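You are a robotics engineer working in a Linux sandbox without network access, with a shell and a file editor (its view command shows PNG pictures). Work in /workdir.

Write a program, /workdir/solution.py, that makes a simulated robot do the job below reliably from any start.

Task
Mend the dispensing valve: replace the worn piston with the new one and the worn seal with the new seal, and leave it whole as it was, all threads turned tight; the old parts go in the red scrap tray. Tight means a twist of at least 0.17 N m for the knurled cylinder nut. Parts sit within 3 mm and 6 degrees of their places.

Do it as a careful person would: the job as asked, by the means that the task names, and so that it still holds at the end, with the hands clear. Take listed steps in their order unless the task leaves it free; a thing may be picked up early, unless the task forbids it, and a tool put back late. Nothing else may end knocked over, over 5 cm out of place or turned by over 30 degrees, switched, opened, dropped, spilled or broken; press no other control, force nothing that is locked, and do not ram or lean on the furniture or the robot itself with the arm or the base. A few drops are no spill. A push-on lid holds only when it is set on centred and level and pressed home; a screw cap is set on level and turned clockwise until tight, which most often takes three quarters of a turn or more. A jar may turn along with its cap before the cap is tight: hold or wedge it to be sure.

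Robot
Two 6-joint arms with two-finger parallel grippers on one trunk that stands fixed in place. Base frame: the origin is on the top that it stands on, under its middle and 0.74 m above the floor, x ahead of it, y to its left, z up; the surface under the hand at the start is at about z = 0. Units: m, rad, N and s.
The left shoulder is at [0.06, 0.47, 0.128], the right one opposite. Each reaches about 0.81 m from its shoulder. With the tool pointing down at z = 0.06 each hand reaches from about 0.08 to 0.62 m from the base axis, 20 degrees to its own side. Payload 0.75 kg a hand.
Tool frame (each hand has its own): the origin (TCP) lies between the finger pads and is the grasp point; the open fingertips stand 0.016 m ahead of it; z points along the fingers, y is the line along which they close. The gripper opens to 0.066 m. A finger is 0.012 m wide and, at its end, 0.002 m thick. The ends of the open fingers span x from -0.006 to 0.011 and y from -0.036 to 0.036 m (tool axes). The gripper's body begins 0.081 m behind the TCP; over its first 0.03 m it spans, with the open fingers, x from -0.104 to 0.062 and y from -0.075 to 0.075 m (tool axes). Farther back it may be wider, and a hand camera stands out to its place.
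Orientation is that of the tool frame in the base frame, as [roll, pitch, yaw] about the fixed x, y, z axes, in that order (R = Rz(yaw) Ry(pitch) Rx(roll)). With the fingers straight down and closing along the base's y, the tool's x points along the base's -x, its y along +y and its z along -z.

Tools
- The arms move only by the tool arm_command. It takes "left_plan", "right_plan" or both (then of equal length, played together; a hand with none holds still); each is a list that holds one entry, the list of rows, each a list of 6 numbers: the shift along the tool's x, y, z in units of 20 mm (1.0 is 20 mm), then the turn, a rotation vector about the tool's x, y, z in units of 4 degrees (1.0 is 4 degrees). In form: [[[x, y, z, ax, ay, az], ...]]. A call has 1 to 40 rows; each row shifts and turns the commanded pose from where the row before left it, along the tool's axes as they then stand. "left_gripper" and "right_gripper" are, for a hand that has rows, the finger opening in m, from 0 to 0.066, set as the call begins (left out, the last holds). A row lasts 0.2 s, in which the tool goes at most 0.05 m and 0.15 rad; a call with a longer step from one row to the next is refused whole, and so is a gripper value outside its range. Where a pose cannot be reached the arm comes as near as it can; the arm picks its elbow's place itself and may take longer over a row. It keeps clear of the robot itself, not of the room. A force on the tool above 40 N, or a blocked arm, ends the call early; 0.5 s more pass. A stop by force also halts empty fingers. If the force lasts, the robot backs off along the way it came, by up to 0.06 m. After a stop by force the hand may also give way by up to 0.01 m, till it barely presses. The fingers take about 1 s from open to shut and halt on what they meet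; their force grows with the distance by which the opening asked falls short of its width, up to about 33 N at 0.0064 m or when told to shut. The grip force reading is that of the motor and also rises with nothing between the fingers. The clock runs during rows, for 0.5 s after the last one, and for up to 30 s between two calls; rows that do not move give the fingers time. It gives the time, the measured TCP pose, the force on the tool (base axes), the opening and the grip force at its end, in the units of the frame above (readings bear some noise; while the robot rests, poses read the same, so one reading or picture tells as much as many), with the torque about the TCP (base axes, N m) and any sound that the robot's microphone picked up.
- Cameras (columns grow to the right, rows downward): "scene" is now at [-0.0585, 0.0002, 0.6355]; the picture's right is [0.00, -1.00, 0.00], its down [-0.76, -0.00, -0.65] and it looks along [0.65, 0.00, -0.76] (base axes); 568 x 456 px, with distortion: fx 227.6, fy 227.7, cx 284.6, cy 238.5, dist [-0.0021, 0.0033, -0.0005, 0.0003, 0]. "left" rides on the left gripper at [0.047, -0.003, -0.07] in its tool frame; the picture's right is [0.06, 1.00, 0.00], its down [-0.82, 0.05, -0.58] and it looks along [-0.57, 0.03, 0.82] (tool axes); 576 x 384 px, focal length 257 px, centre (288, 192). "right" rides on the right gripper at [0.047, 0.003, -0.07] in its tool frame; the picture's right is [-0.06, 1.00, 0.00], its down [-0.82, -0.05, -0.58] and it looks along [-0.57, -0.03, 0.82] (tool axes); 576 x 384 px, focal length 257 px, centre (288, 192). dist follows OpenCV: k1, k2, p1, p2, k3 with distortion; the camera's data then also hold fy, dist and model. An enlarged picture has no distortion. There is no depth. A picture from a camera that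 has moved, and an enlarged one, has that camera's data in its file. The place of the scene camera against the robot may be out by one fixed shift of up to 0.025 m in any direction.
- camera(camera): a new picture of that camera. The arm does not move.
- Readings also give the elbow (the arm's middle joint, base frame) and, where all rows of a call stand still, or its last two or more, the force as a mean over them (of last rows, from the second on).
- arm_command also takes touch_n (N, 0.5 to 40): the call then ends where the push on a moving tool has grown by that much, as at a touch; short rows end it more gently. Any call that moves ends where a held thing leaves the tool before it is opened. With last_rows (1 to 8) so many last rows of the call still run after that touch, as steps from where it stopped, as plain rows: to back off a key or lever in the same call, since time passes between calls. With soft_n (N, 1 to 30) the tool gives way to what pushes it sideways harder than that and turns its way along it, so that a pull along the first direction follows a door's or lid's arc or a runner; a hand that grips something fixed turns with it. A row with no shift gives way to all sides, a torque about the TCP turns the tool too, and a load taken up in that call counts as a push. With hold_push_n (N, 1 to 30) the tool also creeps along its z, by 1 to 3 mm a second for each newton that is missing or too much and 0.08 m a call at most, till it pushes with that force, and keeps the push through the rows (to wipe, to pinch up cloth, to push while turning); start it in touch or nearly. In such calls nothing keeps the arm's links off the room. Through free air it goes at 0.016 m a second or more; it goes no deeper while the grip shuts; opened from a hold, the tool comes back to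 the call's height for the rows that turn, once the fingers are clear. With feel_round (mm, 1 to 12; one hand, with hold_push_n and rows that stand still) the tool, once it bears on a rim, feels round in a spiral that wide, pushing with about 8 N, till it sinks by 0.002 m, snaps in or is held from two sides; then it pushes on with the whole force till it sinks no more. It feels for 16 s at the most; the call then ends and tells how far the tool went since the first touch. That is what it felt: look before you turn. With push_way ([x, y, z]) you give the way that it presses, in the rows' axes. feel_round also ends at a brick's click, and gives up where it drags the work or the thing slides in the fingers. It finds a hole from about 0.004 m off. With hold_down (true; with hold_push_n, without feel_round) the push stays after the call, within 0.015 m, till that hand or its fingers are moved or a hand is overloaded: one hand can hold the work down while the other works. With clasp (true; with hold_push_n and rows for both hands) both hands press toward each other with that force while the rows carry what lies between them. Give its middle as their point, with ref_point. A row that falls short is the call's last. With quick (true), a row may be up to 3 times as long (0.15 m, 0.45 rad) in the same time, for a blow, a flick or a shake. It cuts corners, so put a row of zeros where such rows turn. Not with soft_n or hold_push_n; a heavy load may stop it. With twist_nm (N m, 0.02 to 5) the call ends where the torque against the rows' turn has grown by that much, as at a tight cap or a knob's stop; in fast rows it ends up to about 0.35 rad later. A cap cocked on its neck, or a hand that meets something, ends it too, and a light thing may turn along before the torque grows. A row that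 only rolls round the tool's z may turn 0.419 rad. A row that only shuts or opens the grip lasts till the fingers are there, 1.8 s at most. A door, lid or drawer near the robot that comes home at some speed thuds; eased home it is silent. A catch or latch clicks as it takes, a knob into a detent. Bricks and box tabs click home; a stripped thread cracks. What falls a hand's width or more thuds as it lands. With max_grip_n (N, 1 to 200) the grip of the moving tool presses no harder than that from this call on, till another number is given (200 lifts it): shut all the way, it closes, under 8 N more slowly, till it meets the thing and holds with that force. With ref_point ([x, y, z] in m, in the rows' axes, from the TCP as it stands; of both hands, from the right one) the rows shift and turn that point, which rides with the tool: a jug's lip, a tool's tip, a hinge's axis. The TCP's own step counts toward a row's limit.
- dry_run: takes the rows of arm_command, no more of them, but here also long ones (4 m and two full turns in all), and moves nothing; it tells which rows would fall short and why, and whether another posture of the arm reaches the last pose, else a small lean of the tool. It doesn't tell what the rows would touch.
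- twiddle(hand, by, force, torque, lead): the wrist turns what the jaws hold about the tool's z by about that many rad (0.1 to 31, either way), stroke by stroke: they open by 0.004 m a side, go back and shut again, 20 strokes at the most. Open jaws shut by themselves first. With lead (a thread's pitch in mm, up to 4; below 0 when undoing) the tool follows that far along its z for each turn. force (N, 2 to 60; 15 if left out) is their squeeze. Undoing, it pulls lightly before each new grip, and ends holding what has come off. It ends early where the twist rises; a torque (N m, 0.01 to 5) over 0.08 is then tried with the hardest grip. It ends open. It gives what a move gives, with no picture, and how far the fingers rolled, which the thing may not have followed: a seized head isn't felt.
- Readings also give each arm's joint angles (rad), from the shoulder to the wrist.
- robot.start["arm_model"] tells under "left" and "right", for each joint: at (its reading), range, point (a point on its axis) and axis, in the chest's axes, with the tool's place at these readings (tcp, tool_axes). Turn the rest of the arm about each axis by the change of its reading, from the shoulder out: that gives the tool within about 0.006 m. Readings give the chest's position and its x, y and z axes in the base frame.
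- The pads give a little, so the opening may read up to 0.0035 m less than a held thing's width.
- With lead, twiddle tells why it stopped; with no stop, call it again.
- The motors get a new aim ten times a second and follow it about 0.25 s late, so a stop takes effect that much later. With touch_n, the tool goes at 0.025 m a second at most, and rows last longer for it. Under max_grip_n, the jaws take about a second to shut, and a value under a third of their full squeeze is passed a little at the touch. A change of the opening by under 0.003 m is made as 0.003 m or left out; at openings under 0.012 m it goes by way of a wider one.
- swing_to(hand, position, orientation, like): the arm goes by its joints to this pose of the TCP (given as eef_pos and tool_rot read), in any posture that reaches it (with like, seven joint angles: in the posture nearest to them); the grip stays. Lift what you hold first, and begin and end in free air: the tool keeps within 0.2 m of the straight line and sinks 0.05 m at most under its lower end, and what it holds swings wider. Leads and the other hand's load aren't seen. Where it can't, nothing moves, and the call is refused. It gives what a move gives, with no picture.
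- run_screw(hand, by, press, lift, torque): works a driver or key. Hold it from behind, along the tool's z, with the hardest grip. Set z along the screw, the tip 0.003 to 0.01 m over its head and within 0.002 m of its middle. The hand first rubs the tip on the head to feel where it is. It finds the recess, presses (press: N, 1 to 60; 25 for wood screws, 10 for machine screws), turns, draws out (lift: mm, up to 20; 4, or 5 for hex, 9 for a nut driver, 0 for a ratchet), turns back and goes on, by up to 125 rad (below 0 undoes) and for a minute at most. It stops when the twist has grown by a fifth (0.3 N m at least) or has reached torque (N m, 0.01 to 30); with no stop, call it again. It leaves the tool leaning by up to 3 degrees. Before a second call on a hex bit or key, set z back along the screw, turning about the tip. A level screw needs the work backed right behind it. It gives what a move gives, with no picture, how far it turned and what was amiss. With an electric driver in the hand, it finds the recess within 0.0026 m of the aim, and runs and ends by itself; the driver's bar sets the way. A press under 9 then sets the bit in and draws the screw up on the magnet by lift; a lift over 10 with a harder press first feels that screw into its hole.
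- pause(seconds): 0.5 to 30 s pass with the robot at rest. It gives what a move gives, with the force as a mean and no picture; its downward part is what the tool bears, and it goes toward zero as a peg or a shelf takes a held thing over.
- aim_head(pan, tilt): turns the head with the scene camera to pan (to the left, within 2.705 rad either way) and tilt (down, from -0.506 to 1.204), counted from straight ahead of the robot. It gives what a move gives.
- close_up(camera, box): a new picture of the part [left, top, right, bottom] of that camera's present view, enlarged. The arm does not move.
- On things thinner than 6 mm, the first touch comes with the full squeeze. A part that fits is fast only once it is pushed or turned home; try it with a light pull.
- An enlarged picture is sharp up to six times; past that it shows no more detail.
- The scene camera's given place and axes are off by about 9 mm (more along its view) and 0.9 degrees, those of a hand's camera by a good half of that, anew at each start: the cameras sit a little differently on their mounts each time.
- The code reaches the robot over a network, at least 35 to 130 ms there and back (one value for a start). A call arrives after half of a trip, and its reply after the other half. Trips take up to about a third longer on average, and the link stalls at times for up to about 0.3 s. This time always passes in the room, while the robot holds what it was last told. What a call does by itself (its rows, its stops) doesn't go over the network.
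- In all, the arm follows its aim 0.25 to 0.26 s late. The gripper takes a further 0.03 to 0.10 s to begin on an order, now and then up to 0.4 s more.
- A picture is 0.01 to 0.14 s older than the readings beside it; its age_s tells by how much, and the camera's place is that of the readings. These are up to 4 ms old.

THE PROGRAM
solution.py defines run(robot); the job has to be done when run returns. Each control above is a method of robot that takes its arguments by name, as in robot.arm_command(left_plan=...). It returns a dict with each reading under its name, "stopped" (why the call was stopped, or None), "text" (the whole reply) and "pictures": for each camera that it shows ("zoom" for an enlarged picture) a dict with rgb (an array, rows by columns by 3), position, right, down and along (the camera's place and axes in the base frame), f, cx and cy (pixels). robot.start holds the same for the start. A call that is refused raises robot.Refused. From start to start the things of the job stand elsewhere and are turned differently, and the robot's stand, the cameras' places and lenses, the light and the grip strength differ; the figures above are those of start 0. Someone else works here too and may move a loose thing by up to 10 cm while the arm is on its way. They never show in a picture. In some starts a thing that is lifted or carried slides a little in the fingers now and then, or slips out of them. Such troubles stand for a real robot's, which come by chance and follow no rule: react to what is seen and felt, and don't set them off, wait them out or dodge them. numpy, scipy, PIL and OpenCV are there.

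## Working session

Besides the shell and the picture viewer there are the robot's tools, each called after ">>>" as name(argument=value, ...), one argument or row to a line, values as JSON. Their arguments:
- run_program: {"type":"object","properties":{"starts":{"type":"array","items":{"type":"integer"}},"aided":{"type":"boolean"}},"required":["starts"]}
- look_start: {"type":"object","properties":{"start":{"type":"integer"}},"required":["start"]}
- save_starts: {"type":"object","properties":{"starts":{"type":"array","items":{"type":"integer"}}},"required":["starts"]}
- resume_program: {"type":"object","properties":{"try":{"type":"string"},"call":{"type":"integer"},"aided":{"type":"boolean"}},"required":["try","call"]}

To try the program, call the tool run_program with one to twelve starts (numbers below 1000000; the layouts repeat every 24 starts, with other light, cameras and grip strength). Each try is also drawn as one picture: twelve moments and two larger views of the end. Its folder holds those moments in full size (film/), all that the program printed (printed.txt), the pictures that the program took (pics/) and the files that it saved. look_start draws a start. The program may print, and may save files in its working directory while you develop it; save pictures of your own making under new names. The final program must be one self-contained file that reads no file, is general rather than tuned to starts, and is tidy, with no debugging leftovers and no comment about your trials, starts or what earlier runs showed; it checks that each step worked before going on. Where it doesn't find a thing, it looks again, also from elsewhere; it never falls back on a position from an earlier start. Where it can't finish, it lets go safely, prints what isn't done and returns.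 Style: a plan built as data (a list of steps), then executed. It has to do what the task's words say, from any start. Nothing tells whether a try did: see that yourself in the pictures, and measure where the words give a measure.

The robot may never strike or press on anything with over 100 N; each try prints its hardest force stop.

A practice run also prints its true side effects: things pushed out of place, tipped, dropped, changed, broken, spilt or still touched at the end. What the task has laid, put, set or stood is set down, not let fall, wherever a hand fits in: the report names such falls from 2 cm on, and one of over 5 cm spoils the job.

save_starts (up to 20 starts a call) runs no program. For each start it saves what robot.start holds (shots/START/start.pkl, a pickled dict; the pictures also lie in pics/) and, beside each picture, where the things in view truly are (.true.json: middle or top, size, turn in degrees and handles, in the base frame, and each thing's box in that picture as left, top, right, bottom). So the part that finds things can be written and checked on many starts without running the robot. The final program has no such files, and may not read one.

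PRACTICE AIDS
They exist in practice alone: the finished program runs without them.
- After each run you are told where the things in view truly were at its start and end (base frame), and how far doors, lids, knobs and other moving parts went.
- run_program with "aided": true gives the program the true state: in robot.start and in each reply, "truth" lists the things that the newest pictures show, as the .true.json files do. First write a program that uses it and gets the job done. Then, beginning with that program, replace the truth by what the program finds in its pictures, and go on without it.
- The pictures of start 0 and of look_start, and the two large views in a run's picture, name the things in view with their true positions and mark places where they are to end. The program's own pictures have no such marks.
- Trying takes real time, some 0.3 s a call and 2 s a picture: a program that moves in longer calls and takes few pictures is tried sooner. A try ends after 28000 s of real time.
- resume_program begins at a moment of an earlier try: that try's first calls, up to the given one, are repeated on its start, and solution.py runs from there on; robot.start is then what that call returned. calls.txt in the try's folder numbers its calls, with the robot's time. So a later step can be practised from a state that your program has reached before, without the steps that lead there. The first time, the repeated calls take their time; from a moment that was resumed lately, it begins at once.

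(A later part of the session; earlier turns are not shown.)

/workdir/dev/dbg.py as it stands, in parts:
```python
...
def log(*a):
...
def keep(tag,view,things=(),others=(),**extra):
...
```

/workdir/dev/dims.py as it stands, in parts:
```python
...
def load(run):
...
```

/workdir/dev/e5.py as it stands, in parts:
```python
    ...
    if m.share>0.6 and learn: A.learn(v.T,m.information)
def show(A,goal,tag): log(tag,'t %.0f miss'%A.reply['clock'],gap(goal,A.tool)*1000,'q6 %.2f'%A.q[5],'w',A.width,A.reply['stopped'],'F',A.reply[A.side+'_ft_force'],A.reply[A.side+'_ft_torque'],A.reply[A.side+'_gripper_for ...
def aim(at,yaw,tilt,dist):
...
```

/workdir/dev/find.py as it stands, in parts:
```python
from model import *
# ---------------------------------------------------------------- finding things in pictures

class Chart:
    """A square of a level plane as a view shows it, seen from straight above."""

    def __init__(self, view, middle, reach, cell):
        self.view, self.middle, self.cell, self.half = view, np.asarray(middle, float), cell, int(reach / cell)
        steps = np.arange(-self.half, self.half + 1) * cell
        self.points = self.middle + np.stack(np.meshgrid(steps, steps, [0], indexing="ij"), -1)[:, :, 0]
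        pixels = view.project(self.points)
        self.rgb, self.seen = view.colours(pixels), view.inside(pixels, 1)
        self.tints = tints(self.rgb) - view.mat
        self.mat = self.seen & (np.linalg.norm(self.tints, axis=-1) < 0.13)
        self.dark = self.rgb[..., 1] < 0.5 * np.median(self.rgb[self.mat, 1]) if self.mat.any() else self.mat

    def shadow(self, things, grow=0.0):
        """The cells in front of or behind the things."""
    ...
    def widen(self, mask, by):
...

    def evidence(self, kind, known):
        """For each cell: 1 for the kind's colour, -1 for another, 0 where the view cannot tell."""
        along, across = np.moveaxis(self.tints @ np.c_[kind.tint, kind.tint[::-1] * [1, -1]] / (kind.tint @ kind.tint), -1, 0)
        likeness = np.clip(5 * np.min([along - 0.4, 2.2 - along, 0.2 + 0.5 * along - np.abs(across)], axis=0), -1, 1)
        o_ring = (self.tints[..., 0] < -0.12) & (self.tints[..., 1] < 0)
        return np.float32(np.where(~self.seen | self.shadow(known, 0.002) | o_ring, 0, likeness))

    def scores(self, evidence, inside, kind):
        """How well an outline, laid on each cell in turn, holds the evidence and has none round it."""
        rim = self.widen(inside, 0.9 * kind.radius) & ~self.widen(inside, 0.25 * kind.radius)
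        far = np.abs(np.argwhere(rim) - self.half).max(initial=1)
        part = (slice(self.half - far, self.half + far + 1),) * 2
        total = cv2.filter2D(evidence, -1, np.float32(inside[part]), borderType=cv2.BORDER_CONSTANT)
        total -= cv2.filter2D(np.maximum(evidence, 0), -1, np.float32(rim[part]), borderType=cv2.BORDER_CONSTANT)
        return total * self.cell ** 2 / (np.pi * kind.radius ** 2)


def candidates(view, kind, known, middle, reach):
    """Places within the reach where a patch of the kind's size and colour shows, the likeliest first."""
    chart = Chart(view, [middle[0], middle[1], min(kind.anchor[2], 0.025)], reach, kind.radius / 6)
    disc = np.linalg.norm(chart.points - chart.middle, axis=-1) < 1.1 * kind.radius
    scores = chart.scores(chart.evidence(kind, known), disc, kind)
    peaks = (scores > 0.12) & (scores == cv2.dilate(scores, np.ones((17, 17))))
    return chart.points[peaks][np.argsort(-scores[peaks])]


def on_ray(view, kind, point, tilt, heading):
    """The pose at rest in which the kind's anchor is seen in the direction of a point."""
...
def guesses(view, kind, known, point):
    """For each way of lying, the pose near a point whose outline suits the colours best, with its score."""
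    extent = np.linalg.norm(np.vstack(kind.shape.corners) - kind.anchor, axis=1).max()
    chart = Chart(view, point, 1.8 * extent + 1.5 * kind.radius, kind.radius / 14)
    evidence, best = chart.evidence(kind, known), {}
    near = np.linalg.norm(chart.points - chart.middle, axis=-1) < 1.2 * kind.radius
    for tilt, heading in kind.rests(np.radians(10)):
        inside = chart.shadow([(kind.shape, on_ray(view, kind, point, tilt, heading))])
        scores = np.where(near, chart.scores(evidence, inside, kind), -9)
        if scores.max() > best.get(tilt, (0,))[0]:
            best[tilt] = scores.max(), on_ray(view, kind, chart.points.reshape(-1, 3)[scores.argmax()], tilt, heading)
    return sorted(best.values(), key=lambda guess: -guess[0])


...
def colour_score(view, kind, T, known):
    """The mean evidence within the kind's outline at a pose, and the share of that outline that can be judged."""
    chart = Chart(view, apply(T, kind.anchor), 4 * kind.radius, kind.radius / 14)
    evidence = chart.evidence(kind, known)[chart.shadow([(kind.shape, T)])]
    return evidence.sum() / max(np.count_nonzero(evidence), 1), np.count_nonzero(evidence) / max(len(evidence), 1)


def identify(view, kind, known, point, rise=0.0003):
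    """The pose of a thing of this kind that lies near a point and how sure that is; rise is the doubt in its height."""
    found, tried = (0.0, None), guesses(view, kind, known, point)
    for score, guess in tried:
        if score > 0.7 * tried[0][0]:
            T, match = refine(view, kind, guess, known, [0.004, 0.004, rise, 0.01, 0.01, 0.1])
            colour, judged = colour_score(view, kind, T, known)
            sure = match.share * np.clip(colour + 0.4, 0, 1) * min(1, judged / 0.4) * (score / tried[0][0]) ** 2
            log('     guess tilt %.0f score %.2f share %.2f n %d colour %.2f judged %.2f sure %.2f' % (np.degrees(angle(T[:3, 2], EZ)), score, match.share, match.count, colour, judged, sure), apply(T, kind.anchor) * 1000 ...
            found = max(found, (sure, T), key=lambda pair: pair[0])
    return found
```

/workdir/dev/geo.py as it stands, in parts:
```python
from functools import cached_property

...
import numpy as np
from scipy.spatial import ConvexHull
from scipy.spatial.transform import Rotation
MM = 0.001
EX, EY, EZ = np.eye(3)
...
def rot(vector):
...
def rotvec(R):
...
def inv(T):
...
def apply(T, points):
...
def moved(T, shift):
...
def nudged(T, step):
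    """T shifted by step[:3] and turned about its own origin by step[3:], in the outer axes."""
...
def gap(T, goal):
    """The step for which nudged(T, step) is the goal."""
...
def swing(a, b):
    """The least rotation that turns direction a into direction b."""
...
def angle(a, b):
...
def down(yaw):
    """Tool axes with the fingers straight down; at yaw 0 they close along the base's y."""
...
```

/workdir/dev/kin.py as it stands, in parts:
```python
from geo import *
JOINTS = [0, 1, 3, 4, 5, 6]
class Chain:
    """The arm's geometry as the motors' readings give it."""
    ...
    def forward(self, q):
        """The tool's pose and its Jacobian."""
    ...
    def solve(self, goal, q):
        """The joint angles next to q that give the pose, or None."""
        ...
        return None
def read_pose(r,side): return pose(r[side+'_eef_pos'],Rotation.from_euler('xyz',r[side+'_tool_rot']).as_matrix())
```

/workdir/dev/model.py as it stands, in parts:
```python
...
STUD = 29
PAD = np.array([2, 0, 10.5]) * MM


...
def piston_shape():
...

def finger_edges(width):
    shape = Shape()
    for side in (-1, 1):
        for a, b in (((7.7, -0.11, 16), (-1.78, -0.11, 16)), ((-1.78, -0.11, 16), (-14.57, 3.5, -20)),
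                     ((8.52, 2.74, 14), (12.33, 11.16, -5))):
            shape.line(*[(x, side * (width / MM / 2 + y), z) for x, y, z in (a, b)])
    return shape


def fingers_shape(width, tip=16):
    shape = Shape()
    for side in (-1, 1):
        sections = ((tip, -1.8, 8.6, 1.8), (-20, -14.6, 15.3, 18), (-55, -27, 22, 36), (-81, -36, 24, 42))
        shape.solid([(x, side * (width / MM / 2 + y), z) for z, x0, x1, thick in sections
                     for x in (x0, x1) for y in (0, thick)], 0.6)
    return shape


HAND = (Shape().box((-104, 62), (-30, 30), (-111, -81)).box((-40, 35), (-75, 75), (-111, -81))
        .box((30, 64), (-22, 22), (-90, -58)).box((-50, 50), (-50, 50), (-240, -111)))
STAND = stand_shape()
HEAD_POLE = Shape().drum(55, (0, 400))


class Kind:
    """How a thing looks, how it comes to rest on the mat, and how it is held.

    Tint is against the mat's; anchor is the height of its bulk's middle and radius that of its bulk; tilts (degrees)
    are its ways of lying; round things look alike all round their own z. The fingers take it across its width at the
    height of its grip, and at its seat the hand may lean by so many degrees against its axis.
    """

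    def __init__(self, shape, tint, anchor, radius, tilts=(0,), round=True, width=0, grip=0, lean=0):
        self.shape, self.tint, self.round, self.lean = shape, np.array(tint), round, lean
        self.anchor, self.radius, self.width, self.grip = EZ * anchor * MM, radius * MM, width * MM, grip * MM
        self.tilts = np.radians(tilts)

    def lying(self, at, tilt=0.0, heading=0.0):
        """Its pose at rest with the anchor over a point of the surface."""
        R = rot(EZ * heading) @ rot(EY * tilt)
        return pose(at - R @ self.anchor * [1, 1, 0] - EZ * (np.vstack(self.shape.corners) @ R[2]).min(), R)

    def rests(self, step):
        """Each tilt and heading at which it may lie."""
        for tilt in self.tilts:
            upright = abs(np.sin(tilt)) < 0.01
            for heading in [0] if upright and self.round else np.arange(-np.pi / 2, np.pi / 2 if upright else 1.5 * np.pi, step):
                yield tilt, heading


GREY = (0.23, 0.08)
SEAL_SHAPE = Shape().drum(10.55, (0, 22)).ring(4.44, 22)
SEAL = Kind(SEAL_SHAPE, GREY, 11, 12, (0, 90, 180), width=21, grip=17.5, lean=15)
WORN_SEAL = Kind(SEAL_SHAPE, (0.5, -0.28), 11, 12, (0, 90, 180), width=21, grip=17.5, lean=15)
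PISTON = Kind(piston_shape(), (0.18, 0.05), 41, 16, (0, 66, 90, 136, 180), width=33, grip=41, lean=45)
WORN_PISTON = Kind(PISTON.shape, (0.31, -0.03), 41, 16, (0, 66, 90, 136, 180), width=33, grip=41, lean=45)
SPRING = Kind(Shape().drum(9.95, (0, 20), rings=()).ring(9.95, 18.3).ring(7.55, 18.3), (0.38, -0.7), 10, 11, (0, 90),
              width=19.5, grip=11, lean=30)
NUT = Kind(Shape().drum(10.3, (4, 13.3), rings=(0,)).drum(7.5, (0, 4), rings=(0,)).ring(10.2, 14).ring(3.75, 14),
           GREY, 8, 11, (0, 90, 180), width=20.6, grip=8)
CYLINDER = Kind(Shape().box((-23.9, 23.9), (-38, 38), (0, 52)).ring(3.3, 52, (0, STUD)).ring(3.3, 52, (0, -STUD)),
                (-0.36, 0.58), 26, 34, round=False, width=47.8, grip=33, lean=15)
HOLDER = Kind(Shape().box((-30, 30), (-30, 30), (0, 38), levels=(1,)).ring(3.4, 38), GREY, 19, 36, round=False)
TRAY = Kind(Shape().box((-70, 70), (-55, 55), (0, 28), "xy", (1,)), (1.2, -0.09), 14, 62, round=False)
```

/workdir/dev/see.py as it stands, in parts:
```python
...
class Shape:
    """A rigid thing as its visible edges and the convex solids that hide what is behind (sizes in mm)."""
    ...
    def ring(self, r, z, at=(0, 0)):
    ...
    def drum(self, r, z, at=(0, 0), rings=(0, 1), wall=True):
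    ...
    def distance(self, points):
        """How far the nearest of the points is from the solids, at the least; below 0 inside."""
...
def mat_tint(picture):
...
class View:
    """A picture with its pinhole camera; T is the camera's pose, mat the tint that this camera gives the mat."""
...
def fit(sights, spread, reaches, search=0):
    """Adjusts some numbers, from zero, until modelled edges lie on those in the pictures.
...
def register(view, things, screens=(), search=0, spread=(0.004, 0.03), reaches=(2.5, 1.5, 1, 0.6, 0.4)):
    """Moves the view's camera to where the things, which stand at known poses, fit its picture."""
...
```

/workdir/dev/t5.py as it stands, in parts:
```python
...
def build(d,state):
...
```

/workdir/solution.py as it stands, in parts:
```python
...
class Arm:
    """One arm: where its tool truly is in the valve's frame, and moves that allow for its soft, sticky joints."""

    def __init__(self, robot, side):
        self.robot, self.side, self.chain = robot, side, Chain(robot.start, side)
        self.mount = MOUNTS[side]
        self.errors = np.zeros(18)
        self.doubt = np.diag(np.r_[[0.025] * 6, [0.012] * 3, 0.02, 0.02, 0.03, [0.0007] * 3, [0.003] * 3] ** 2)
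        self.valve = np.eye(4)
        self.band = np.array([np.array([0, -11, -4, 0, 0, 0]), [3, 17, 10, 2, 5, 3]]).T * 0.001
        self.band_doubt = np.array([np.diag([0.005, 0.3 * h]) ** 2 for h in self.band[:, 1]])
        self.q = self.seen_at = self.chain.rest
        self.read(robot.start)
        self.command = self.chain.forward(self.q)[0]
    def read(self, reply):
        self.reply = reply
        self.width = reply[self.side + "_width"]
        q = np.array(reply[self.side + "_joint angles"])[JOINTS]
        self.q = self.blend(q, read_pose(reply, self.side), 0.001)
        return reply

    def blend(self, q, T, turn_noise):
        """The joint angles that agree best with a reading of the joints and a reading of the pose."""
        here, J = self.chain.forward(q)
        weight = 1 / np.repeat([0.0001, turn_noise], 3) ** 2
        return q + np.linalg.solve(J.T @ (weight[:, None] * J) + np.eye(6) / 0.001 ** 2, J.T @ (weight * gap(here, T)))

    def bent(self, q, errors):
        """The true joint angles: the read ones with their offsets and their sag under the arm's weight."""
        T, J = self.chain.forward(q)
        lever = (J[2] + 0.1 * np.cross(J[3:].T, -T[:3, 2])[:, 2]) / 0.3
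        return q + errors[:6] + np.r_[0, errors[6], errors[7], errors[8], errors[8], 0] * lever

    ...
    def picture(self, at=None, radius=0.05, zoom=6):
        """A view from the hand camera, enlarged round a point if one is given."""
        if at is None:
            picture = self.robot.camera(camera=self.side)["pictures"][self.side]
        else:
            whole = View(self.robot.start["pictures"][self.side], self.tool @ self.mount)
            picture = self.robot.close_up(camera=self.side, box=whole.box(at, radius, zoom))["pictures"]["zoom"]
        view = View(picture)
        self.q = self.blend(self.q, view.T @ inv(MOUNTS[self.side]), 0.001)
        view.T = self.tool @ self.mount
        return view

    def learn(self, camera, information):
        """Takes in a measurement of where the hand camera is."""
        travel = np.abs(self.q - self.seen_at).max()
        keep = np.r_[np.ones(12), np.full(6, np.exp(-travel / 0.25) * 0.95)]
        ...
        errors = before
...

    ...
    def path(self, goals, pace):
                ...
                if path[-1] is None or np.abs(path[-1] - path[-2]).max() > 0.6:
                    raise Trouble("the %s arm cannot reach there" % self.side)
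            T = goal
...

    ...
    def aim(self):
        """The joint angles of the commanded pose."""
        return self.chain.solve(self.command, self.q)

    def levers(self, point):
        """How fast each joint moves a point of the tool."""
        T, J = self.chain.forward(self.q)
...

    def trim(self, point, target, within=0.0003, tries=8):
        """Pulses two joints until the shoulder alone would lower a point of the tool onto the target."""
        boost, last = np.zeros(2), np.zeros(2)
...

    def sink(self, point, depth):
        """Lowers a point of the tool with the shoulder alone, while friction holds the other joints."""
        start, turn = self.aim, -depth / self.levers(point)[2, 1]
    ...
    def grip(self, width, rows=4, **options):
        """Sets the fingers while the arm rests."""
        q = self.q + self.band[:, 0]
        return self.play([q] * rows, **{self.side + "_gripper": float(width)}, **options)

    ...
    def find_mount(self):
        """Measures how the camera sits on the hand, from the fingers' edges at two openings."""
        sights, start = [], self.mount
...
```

View /workdir/pics/a.png

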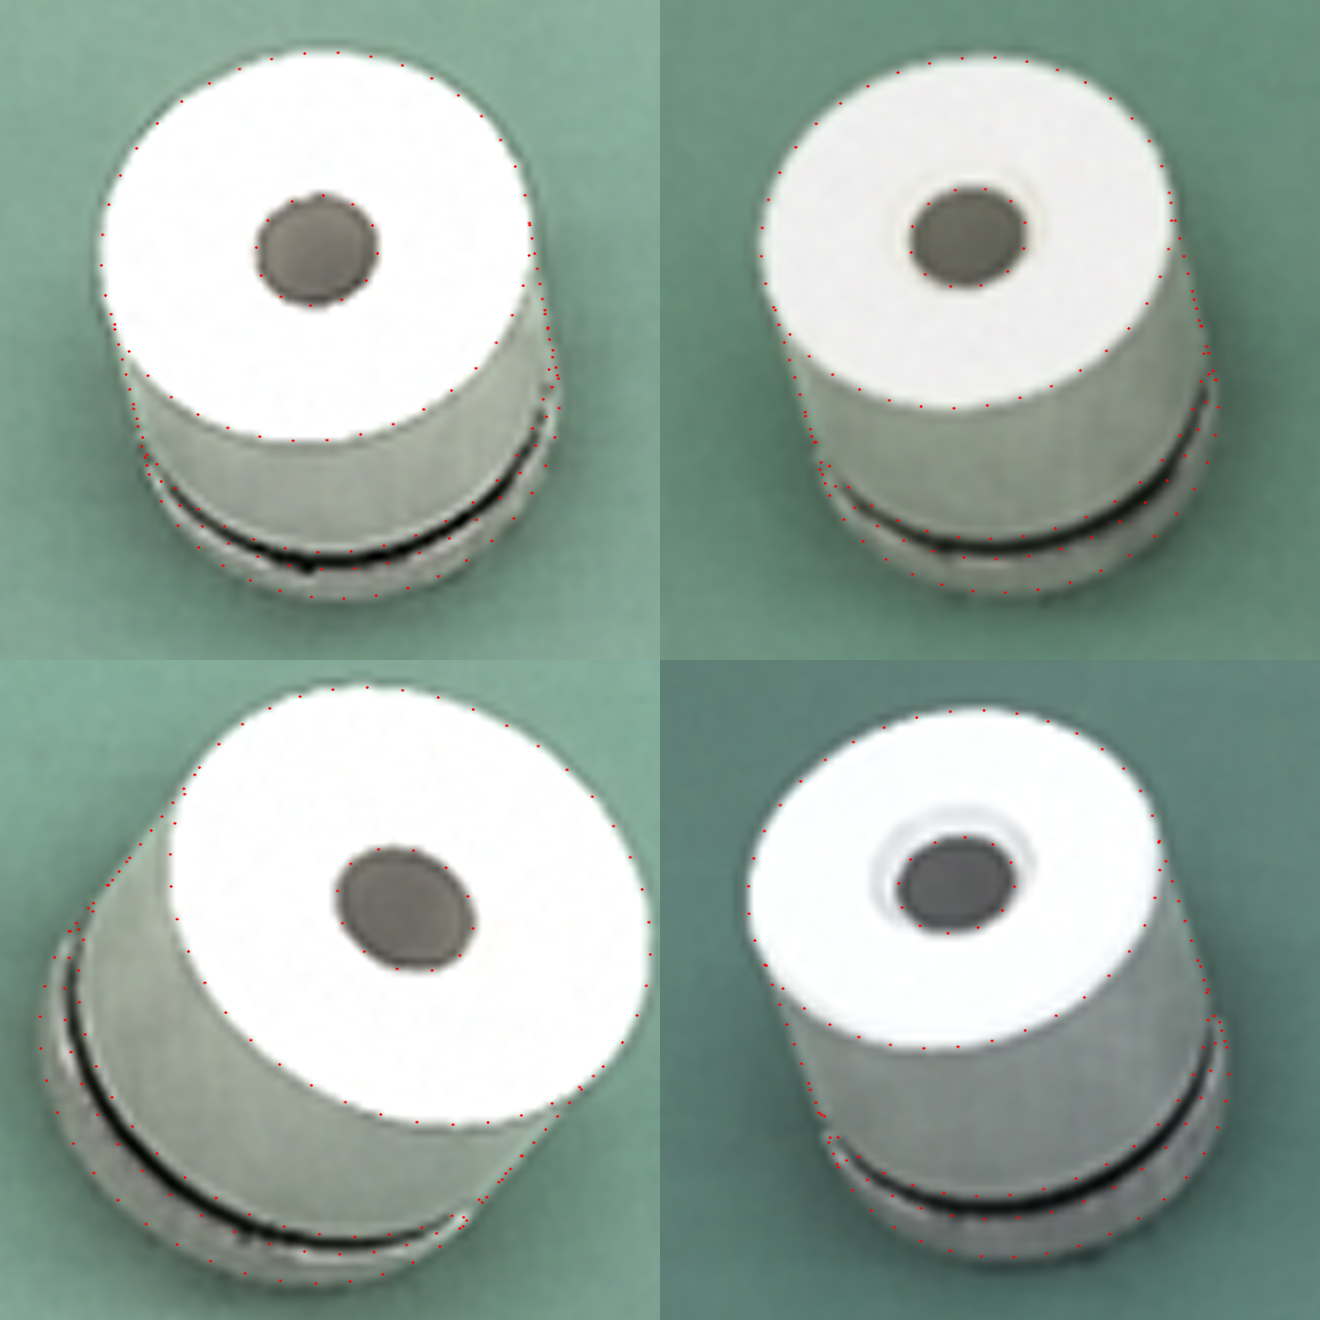

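```bash
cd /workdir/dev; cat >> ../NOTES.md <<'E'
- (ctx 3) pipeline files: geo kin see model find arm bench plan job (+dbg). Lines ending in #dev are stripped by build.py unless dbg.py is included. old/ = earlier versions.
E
python3 - <<'E'
s=open('geo.py').read()
s=s.replace("import cached_property","import cached_property, lru_cache")
s=s.replace("from scipy.spatial import ConvexHull","from scipy.spatial import ConvexHull, cKDTree")
s+='''

def backed(tool, by=0.045):
    return tool @ pose(-EZ * by)


def spun(T, turn):
    return T @ pose(R=rot(EZ * turn))
'''
open('geo.py','w').write(s)

s=open('model.py').read()
a=s.index("class Kind:")
s=s[:a]+'''class Kind:
    """How a thing looks, how it comes to rest on the mat, and how it is held.

    Tint is against the mat's. Anchor and radius give the middle and the size of its bulk. Tilts are its ways of lying
    and laid those in which it is set down (degrees). A round thing looks alike all round its own z. The fingers take
    it across its width at the height of its grip; on the valve the hand may lean by so many degrees against its axis.
    """

    def __init__(self, shape, tint, anchor, radius, tilts=(0,), laid=(0,), round=True, width=0, grip=0, lean=0):
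        self.shape, self.tint, self.round = shape, np.array(tint), round
        self.anchor, self.radius, self.width, self.grip = EZ * anchor * MM, radius * MM, width * MM, grip * MM
        self.tilts, self.laid, self.lean = np.radians(tilts), np.radians(laid), np.radians(lean)
        self.opening = min(self.width + 0.014, 0.066)
        self.pad = np.array([2 if lean else 0, 0, 10.5]) * MM

    def lying(self, at, tilt=0.0, heading=0.0):
        """Its pose at rest with the anchor over a point of the surface."""
        R = rot(EZ * heading) @ rot(EY * tilt)
        return pose(at - R @ self.anchor * [1, 1, 0] - EZ * (np.vstack(self.shape.corners) @ R[2]).min(), R)

    def headings(self, tilt, step):
        if abs(np.sin(tilt)) > 0.01:
            return np.arange(0, 2 * np.pi, step)
        return [0.0] if self.round else np.arange(-np.pi / 2, np.pi / 2, step)

    def alike(self, T):
        """The poses that cannot be told from T."""
        return [spun(T, turn) for turn in np.radians(np.arange(0, 360, 15 if self.round else 180))]

    def grasp(self, lean):
        """The tool's pose in the thing's own frame; the fingers close along its x."""
        return pose(EZ * self.grip, down(-np.pi / 2) @ rot(EY * lean)) @ pose(-self.pad)


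GREY = (0.23, 0.08)
SQUAT = dict(tilts=(0, 90, 180), laid=(0, 90))
TOPPLING = dict(tilts=(0, 66, 90, 136, 180), laid=(66, 90))
SEAL = Kind(seal_shape(10.95).ring(3.13, 21.3), GREY, 11, 12, width=21, grip=17.5, lean=15, **SQUAT)
WORN_SEAL = Kind(seal_shape(10.55).ring(4.44, 22), (0.5, -0.28), 11, 12, width=21, grip=17.5, lean=15, **SQUAT)
PISTON = Kind(piston_shape(), (0.18, 0.05), 41, 16, width=33, grip=41, lean=45, **TOPPLING)
WORN_PISTON = Kind(piston_shape(), (0.3, -0.03), 41, 16, width=33, grip=41, lean=45, **TOPPLING)
SPRING = Kind(Shape().drum(9.95, (0, 20), rings=()).ring(9.95, 18.3).ring(7.55, 18.3), (0.38, -0.7), 10, 11, (0, 90),
              width=19.5, grip=11, lean=30)
NUT = Kind(Shape().drum(10.3, (4, 13.3), rings=()).drum(7.5, (0, 4), rings=()).ring(10.2, 14).ring(3.75, 14),
           GREY, 8, 11, width=20.6, grip=8, **SQUAT)
CYLINDER = Kind(Shape().box((-23.9, 23.9), (-38, 38), (0, 52)).ring(3.3, 52, (0, STUD)).ring(3.3, 52, (0, -STUD)),
                (-0.36, 0.58), 26, 34, round=False, width=47.8, grip=33, lean=15)
HOLDER = Kind(Shape().box((-30, 30), (-30, 30), (0, 38), levels=(1,)).ring(3.4, 38), GREY, 19, 36, round=False)
TRAY = Kind(tray_shape(), (1.2, -0.09), 14, 62, round=False)
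'''
s=s.replace('PAD = np.array([2, 0, 10.5]) * MM\n','')
s=s.replace('''def finger_edges(width):''','''def seal_shape(r):
    return Shape().drum(r, (2, 22)).drum(r - 1.5, (0, 2), rings=(), wall=False).ring(r, 5.6).ring(r, 7.8)


def tray_shape():
    shape = Shape().box((-66, 66), (-51, 51), (0, 4), "")
    for side in (-1, 1):
        shape.box((-69, 69), (50 * side, 54 * side), (0, 28), "").line((-58, 54 * side, 28), (58, 54 * side, 28))
        shape.box((65 * side, 69 * side), (-54, 54), (0, 28), "").line((69 * side, -43, 28), (69 * side, 43, 28))
    return shape


def finger_edges(width):''')
s=s.replace('''def fingers_shape(width, tip=16):
    shape = Shape()''','''@lru_cache(maxsize=32)
def fingers_shape(width, tip=16):
    shape = Shape()''')
s=s.replace("HEAD_POLE = Shape().drum(55, (0, 400))\n","HEAD_POLE = Shape().drum(50, (0, 250))\nLINK = Shape().box((-45, 45), (-45, 45), (-40, 340))\n")
open('model.py','w').write(s)

s=open('find.py').read()
s=s.replace('''        self.dark = self.rgb[..., 1] < 0.5 * np.median(self.rgb[self.mat, 1]) if self.mat.any() else self.mat
''','''        self.hidden = ~self.seen | self.shadow(known, 0.002)
        self.other = np.float32(~self.mat & ~self.hidden)
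''')
s=s.replace('''"""A square of a level plane as a view shows it, seen from straight above."""''','''"""A square of a level plane as a view shows it, seen from straight above; known things hide parts of it."""''')
s=s.replace("def __init__(self, view, middle, reach, cell):","def __init__(self, view, known, middle, reach, cell):")
s=s.replace("def evidence(self, kind, known):","def evidence(self, kind):")
s=s.replace("np.where(~self.seen | self.shadow(known, 0.002) | o_ring, 0, likeness)","np.where(self.hidden | o_ring, 0, likeness)")
s=s.replace("holds the evidence and has none round it","holds the evidence and has bare mat round it")
s=s.replace("cv2.filter2D(np.maximum(evidence, 0), -1,","cv2.filter2D(self.other, -1,")
s=s.replace("Chart(view, [","Chart(view, known, [").replace("Chart(view, point,","Chart(view, known, point,").replace("Chart(view, apply(","Chart(view, known, apply(").replace("evidence(kind, known)","evidence(kind)")
s=s.replace('''    for tilt, heading in kind.rests(np.radians(10)):
        inside = chart.shadow([(kind.shape, on_ray(view, kind, point, tilt, heading))])
        scores = np.where(near, chart.scores(evidence, inside, kind), -9)
        if scores.max() > best.get(tilt, (0,))[0]:
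            best[tilt] = scores.max(), on_ray(view, kind, chart.points.reshape(-1, 3)[scores.argmax()], tilt, heading)
''','''    for tilt in kind.tilts:
        for heading in kind.headings(tilt, np.radians(10)):
            inside = chart.shadow([(kind.shape, on_ray(view, kind, point, tilt, heading))])
            scores = np.where(near, chart.scores(evidence, inside, kind), -9)
            if scores.max() > best.get(tilt, (0,))[0]:
                best[tilt] = scores.max(), on_ray(view, kind, chart.points.reshape(-1, 3)[scores.argmax()], tilt, heading)
''')
s+='''

def clutter(chart):
    """Points on the near faces of whatever else stands on the mat, each as tall as the patch that it hides allows."""
    eye, stuff = chart.view.T[:3, 3], cv2.morphologyEx(chart.other, cv2.MORPH_OPEN, np.ones((3, 3)))
    stuff = cv2.morphologyEx(stuff, cv2.MORPH_CLOSE, np.ones((3, 3))) > 0
    ranges, points = np.arange(0.2, 1.0, chart.cell), [np.zeros((0, 3))]
    for bearing in np.arange(-1.0, 0.75, 0.012):
        line = eye * [1, 1, 0] + np.outer(ranges, [np.cos(bearing), np.sin(bearing), 0])
        cells = np.clip(np.rint((line - chart.middle)[:, :2] / chart.cell).astype(int) + chart.half, 0, 2 * chart.half)
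        for first, last in np.flatnonzero(np.diff(np.r_[0, stuff[tuple(cells.T)], 0])).reshape(-1, 2):
            height = min(eye[2] * (1 - ranges[first] / ranges[last - 1]), 0.28)
            points.append(line[first] + np.outer(np.arange(height, 0, -0.008), EZ))
    return np.vstack(points)
'''
open('find.py','w').write(s)

s=open('kin.py').read()
a=s.index("def read_pose")
s=s[:a]+'''
    def guess(self, goal):
        """Joint angles from which solve finds the usual posture for a pose."""
        way = apply(goal, -EZ * WRIST) - self.points[1]
        q = np.array([-np.arctan2(way[1], way[0]), 0.2, 1.3, 0, 1.4, 0])
        turn = inv(self.forward(q)[0]) @ goal
        q[5] = -np.arctan2(turn[1, 0] - turn[0, 1], turn[0, 0] + turn[1, 1])
        return q

    def bones(self, q):
        """Where the shoulder, the elbow and the wrist are."""
        turn = rot(self.axes[0] * (q[0] - self.rest[0])) @ rot(self.axes[1] * (q[1] - self.rest[1]))
        elbow = self.points[1] + turn @ (self.points[2] - self.points[1])
        return np.array([self.points[1], elbow, apply(self.forward(q)[0], -EZ * WRIST)])


def read_pose(reply, side):
    return pose(reply[side + "_eef_pos"], Rotation.from_euler("xyz", reply[side + "_tool_rot"]).as_matrix())
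'''
s=s.replace("JOINTS = [0, 1, 3, 4, 5, 6]\n","# ---------------------------------------------------------------- the arms\n\nJOINTS = [0, 1, 3, 4, 5, 6]\nWRIST = 0.2\n\n\n")
open('kin.py','w').write(s)
E
cat > arm.py <<'E'
from kin import *
from find import *
class Trouble(Exception):
    """Something did not go as it should."""


MOUNTS = {side: pose([0.0472, -0.0029 * s, -0.07], Rotation.from_matrix(np.c_[
    [0.0594 * s, 0.9982, 0], [-0.8167, 0.0486 * s, -0.5749], [-0.5739, 0.0348 * s, 0.8182]]).as_matrix())
    for side, s in (("left", 1), ("right", -1))}
STIFFNESS = np.array([45, 265, 230, 78, 37, 10.4])
SAG = np.array([0, -11, -4, 0, 0, 0]) * 0.001
FRICTION = np.array([3, 17, 10, 2, 5, 3]) * 0.001
HOME = np.array([0, -0.35, 1.6, 0, 1.89, 0])


class Arm:
    """One arm: where its tool truly is in the valve's frame, and moves that allow for its soft, sticky joints.

    Errors holds the offsets of the six joints, three sags, the valve's shift and turn, and what is left over near the
    present posture. Band holds, for each joint, the middle and the half width of the lag at which it stays put.
    """

    def __init__(self, robot, side):
        self.robot, self.side, self.chain = robot, side, Chain(robot.start, side)
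        self.mount, self.mat = MOUNTS[side], mat_tint(robot.start["pictures"][side])
        self.valve, self.errors, self.calibrated = np.eye(4), np.zeros(18), False
        self.doubt = np.diag(np.r_[[0.025] * 6, [0.012] * 3, 0.02, 0.02, 0.03, [0.0007] * 3, [0.003] * 3] ** 2)
        self.band = np.c_[SAG, FRICTION]
        self.band_doubt = np.array([np.diag([0.005, 0.3 * half]) ** 2 for half in FRICTION])
        self.read(robot.start)
        self.seen_at, self.command = self.q, None

    def read(self, reply):
        self.width = reply[self.side + "_width"]
        self.q = self.blend(np.array(reply[self.side + "_joint angles"])[JOINTS], read_pose(reply, self.side))
        self.last = {k: reply.get(k) for k in ("clock", self.side + "_ft_force", self.side + "_ft_torque", self.side + "_gripper_force", "sound", "stopped")}  #dev
        if reply.get("sound") or reply.get("stopped"): log("   !!", reply["text"][:300].replace("\n", " | "))  #dev

    def blend(self, q, T):
        """The joint angles that agree best with a reading of the joints and a reading of the pose."""
        here, J = self.chain.forward(q)
        weight = 1 / np.repeat([0.0001, 0.001], 3) ** 2
        return q + np.linalg.solve(J.T @ (weight[:, None] * J) + np.eye(6) / 0.001 ** 2, J.T @ (weight * gap(here, T)))

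    def bent(self, q, errors):
        """The true joint angles: the read ones with their offsets and their sag under the arm's weight."""
        T, J = self.chain.forward(q)
        lever = (J[2] + 0.1 * np.cross(J[3:].T, -T[:3, 2])[:, 2]) / 0.3
        return q + errors[:6] + np.r_[0, errors[6], errors[7], errors[8], errors[8], 0] * lever

    def frame(self, errors):
        """The robot's base in the valve's frame."""
        return inv(nudged(self.valve, np.r_[errors[9:11], 0, 0, 0, errors[11]]))

    def tool_at(self, q, errors):
        return nudged(self.frame(errors) @ self.chain.forward(self.bent(q, errors))[0], errors[12:])

    @property
    def tool(self):
        return self.tool_at(self.q, self.errors)

    @property
    def base(self):
        return self.frame(self.errors)

    @property
    def fingers(self):
        return fingers_shape(round(self.width, 4)), self.tool

    def body(self):
        """The solids of the whole arm with their poses."""
        bones = apply(self.base, self.chain.bones(self.q))
        links = [(LINK, pose(a, swing(EZ, b - a))) for a, b in zip(bones, bones[1:])]
        return [self.fingers, (HAND, self.tool), *links]

    def angles(self, goal, q=None):
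        """The joint readings, next to q or in the usual posture, at which the tool truly has this pose; or None."""
        goal = inv(self.base) @ nudged(goal, -self.errors[12:])
        true = self.chain.solve(goal, self.chain.guess(goal) if q is None else self.bent(q, self.errors))
        if true is None:
            return None
        q = true - self.errors[:6]
        return q + true - self.bent(q, self.errors)

    def picture(self, at=None, radius=0.0):
        """A view from the hand camera, enlarged round a point if one is given."""
        if at is None:
            picture = self.robot.camera(camera=self.side)["pictures"][self.side]
        else:
            whole = View(self.robot.start["pictures"][self.side], self.tool @ self.mount)
            picture = self.robot.close_up(camera=self.side, box=whole.box(at, radius))["pictures"]["zoom"]
        view = View(picture, mat=self.mat)
        self.q = self.blend(self.q, view.T @ inv(MOUNTS[self.side]))
        view.T = self.tool @ self.mount
        return view

    def learn(self, camera, information):
        """Takes in a measurement of where the hand camera is."""
        travel = np.abs(self.q - self.seen_at).max()
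        kept = np.r_[np.ones(12), np.full(6, np.exp(-travel / 0.25) * 0.95)]
        fresh = np.r_[np.zeros(12), [0.0007] * 3, [0.003] * 3] ** 2 * (1 - kept ** 2)
        before, doubt = self.errors * kept, self.doubt * np.outer(kept, kept) + np.diag(fresh)
        noise = np.linalg.inv(information + np.eye(6)) * 0.7 ** 2 + np.diag(np.repeat([0.0001, 0.001], 3) ** 2)
        errors = before
        for _ in range(3):
            here = self.tool_at(self.q, errors) @ self.mount
            H = np.stack([gap(here, self.tool_at(self.q, errors + step) @ self.mount) for step in np.eye(18) * 1e-6], 1) / 1e-6
            gain = doubt @ H.T @ np.linalg.inv(H @ doubt @ H.T + noise)
            errors = before + gain @ (gap(here, camera) + H @ (errors - before))
        self.errors, self.doubt, self.seen_at = errors, (np.eye(18) - gain @ H) @ doubt, self.q

    def find_mount(self):
        """Measures how the camera sits on the hand, from the fingers' edges at two openings."""
        sights, start = [], self.mount
        for width, radius in ((0.018, 0.024), (0.044, 0.036)):
            self.grip(width)
            view = self.picture(apply(self.tool, [0, 0, 0.004]), radius)
            view.T = start
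            sights.append((view, finger_edges(self.width), lambda x: start @ inv(nudged(start, x)), ()))
        match = fit(sights, [0.005] * 3 + [0.008] * 3, np.array([3, 2, 1.2, 0.6, 0.3, 0.2]) * MM, search=0.012)
        log("  mount", self.side, "share %.2f" % match.share, match.count, match.numbers * 1000)  #dev
        if match.share > 0.6:
            self.mount = nudged(start, match.numbers)
        return match.share > 0.6

    def send(self, rows, **options):
        """Plays rows; a stop leaves the commanded pose near the tool, but not known exactly."""
        for first in range(0, len(rows), 40):
            reply = self.robot.arm_command(**{self.side + "_plan": [rows[first:first + 40]]}, **options)
            self.read(reply)
            if reply["stopped"]:
                self.command = self.chain.forward(self.q + self.band[:, 0])[0]
                self.band_doubt[:, 0, 0] += self.band[:, 1] ** 2
                raise Trouble("the %s arm was stopped: %s" % (self.side, reply["stopped"]))

    def synchronise(self):
        """Makes the commanded pose known exactly, by a swing to where the tool is; for free air only."""
        q = self.q + SAG
        self.command = self.chain.forward(q)[0]
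        self.read(self.robot.swing_to(hand=self.side, position=self.command[:3, 3].tolist(), like=np.insert(q, 2, 0).tolist(),
                                      orientation=Rotation.from_matrix(self.command[:3, :3]).as_euler("xyz").tolist()))
        self.band[:, 0] = SAG
        self.band_doubt[:, 0, 0] += 0.003 ** 2

    def play(self, commands, **options):
        """Takes the commanded pose through those of these joint angles."""
        rows = []
        for q in commands:
            whole = gap(self.command, self.chain.forward(q)[0])
            parts = int(max(np.linalg.norm(whole[:3]) / 0.048, np.linalg.norm(whole[3:]) / 0.145)) + 1
            for _ in range(parts):
                after = nudged(self.command, whole / parts)
                step = inv(self.command) @ after
                rows.append(np.r_[step[:3, 3] / 0.02, np.degrees(rotvec(step)) / 4].tolist())
                self.command = after
        self.send(rows, **options)

    def between(self, a, b, pace):
        """Joint angles on the straight way from a to b, a row's travel apart."""
        J = self.chain.forward((a + b) / 2)[1]
        parts = int(max(np.linalg.norm(J[:3] @ (b - a)) / pace, np.abs(b - a).max() / 0.13, np.linalg.norm(J[3:] @ (b - a)) / 0.13)) + 1
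        return list(a + np.outer(np.arange(1, parts + 1) / parts, b - a))

    def follow(self, path, force=None, free=True):
        """Goes through joint angles, each joint led by as much as its friction takes.

        With force, the tool also presses that hard at the end. Only a free move teaches the joints' dead bands.
        """
        path = np.array([self.q, *path])
        path = np.vstack([path[:-1], path[-2] + np.outer([0.7, 1], path[-1] - path[-2])])
        bias, half = self.band.T
        commands, way, mark = [], np.zeros(6), path[0]
        for before, q in zip(path, path[1:]):
            going = np.abs(q - mark) > 0.0003
            way, mark = np.where(going, np.sign(q - mark), way), np.where(going, q, mark)
            if not commands:
                commands.append(before + bias + 0.9 * way * half)
            commands.append(q + bias + way * half)
        lead = commands[-1]
        if force is None:
            commands += [lead, lead, path[-1] + bias + 0.3 * way * half]
        else:
            extra = self.levers(np.zeros(3)).T @ force / STIFFNESS
            commands += [lead + extra * share for share in (0, 0, 0.2, 0.4, 0.6, 0.8, 1, 1, 1)]
        self.play(commands)
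        if free and force is None:
            self.learn_bands(lead - self.q, way, path)

    def learn_bands(self, lag, way, path):
        self.band_doubt[:, 0, 0] += (0.0005 + 0.01 * min(np.abs(path[-1] - path[0])[:5].max(), 0.5)) ** 2
        self.band_doubt[:, 1, 1] += 0.0002 ** 2
        for j in np.flatnonzero(way):
            H = np.array([1, way[j]])
            turned = (self.q[j] - (path[:, j].min() if way[j] > 0 else path[:, j].max())) * way[j]
            surprise = lag[j] - H @ self.band[j]
            if abs(surprise) < 0.03 and (turned > 0.0015 or surprise * way[j] > 0):
                gain = self.band_doubt[j] @ H / (H @ self.band_doubt[j] @ H + 0.0008 ** 2)
                self.band[j] += gain * surprise
                self.band_doubt[j] -= np.outer(gain, H @ self.band_doubt[j])

    def move(self, goal, pace=0.01, **options):
        """Goes to a pose along a straight line."""
        T, path = self.tool, [self.q]
        whole = gap(T, goal)
        parts = int(max(np.linalg.norm(whole[:3]) / pace, np.linalg.norm(whole[3:]) / min(0.13, 6 * pace))) + 1
        for k in range(1, parts + 1):
            path.append(self.angles(nudged(T, whole * k / parts), path[-1]))
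            if path[-1] is None or np.abs(path[-1] - path[-2]).max() > 0.6:
                raise Trouble("the %s arm cannot reach there" % self.side)
        self.follow(path[1:], **options)
        log("    move t %.0f miss" % self.last["clock"], gap(goal, self.tool) * 1000, "w %.4f" % self.width, "F", self.last[self.side + "_ft_force"])  #dev

    def settle(self, goal, within, tries=2):
        """Moves until the tool is this near to the goal."""
        for _ in range(tries):
            miss = gap(self.tool, goal)
            if np.linalg.norm(miss[:3]) > within or np.linalg.norm(miss[3:]) > 0.012:
                self.move(goal, pace=np.clip(np.linalg.norm(miss[:3]) / 4, 0.003, 0.01))

    @property
    def aim(self):
        """The joint angles of the commanded pose."""
        return self.chain.solve(self.command, self.q)

    def levers(self, point):
        """How fast each joint moves a point of the tool."""
        T, J = self.chain.forward(self.q)
        return self.base[:3, :3] @ (J[:3] + np.cross(J[3:].T, T[:3, :3] @ point).T)

    def trim(self, point, target, within=0.0004, tries=8):
        """Pulses two joints until the shoulder alone would lower a point of the tool onto the target."""
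        boost, last = np.zeros(2), np.zeros(2)
        for attempt in range(tries + 1):
            J, miss = self.levers(point), target - apply(self.tool, point)
            flatten = np.c_[np.eye(2), -J[:2, 1] / J[2, 1]]
            J, miss = flatten @ J, flatten @ miss
            if np.linalg.norm(miss) < within or attempt == tries:
                log("    trimmed in", attempt, miss * 1000)  #dev
                return
            pair = max([[3, 4], [0, 4], [3, 2], [0, 2]], key=lambda pair: min(np.linalg.svd(J[:, pair])[1][-1], 0.1))
            turn = np.linalg.solve(J[:, pair], miss)
            turn *= np.abs(turn) * np.linalg.norm(J[:, pair], axis=0) > 0.45 * within
            boost = np.where(turn * last > 0.5 * last ** 2, boost + 0.002, 0 * boost)
            rest, pulse, last = self.aim, self.aim, turn
            rest[pair] = np.where(turn != 0, (self.q + self.band[:, 0])[pair] + turn, rest[pair])
            pulse[pair] = rest[pair] + np.sign(turn) * (self.band[pair, 1] + boost) + 0.5 * turn
            self.play([pulse, pulse, rest])

    def sink(self, point, depth):
        """Lowers a point of the tool with the shoulder alone, while friction holds the other joints."""
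        start, turn = self.aim, -depth / self.levers(point)[2, 1]
        edge = self.q[1] + self.band[1, 0] + np.sign(turn) * self.band[1, 1]
        shares = np.r_[np.linspace(0, 1, int(abs(depth) / 0.002) + 2), 1]
        self.play([np.r_[start[0], edge + share * turn, start[2:]] for share in shares])

    def grip(self, width, force=200):
        """Sets the fingers while the arm rests."""
        rows = 4 + int(abs(width - self.width) > 0.04) * 2
        self.play([self.q + self.band[:, 0]] * rows, max_grip_n=force, **{self.side + "_gripper": float(width)})

    def roll(self, to, pace=0.4, sink=0.0):
        """Commands the wrist to an angle, which rises anticlockwise as seen from behind, and the tool on along its z."""
        turn = to - self.aim[5]
        rows = int(abs(turn) / pace) + 1
        self.command = spun(self.command, -turn) @ pose(EZ * sink)
        self.send([[0, 0, sink / 0.02, 0, 0, 0]] * bool(sink) + [[0, 0, 0, 0, 0, -np.degrees(turn / rows) / 4]] * rows + [[0] * 6])
E
cat > bench.py <<'E'
from arm import *
# ---------------------------------------------------------------- the bench and what is where on it

class Thing:
    """One thing: its pose T in the valve's frame if that is known, or the arm that holds it and that arm's grasp.

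    A part of the valve has a seat, and meets it so much higher as its entry says.
    """

    def __init__(self, name, kind, seat=None, entry=0, seated=False):
        self.name, self.kind, self.entry, self.seated = name, kind, entry * MM, seated
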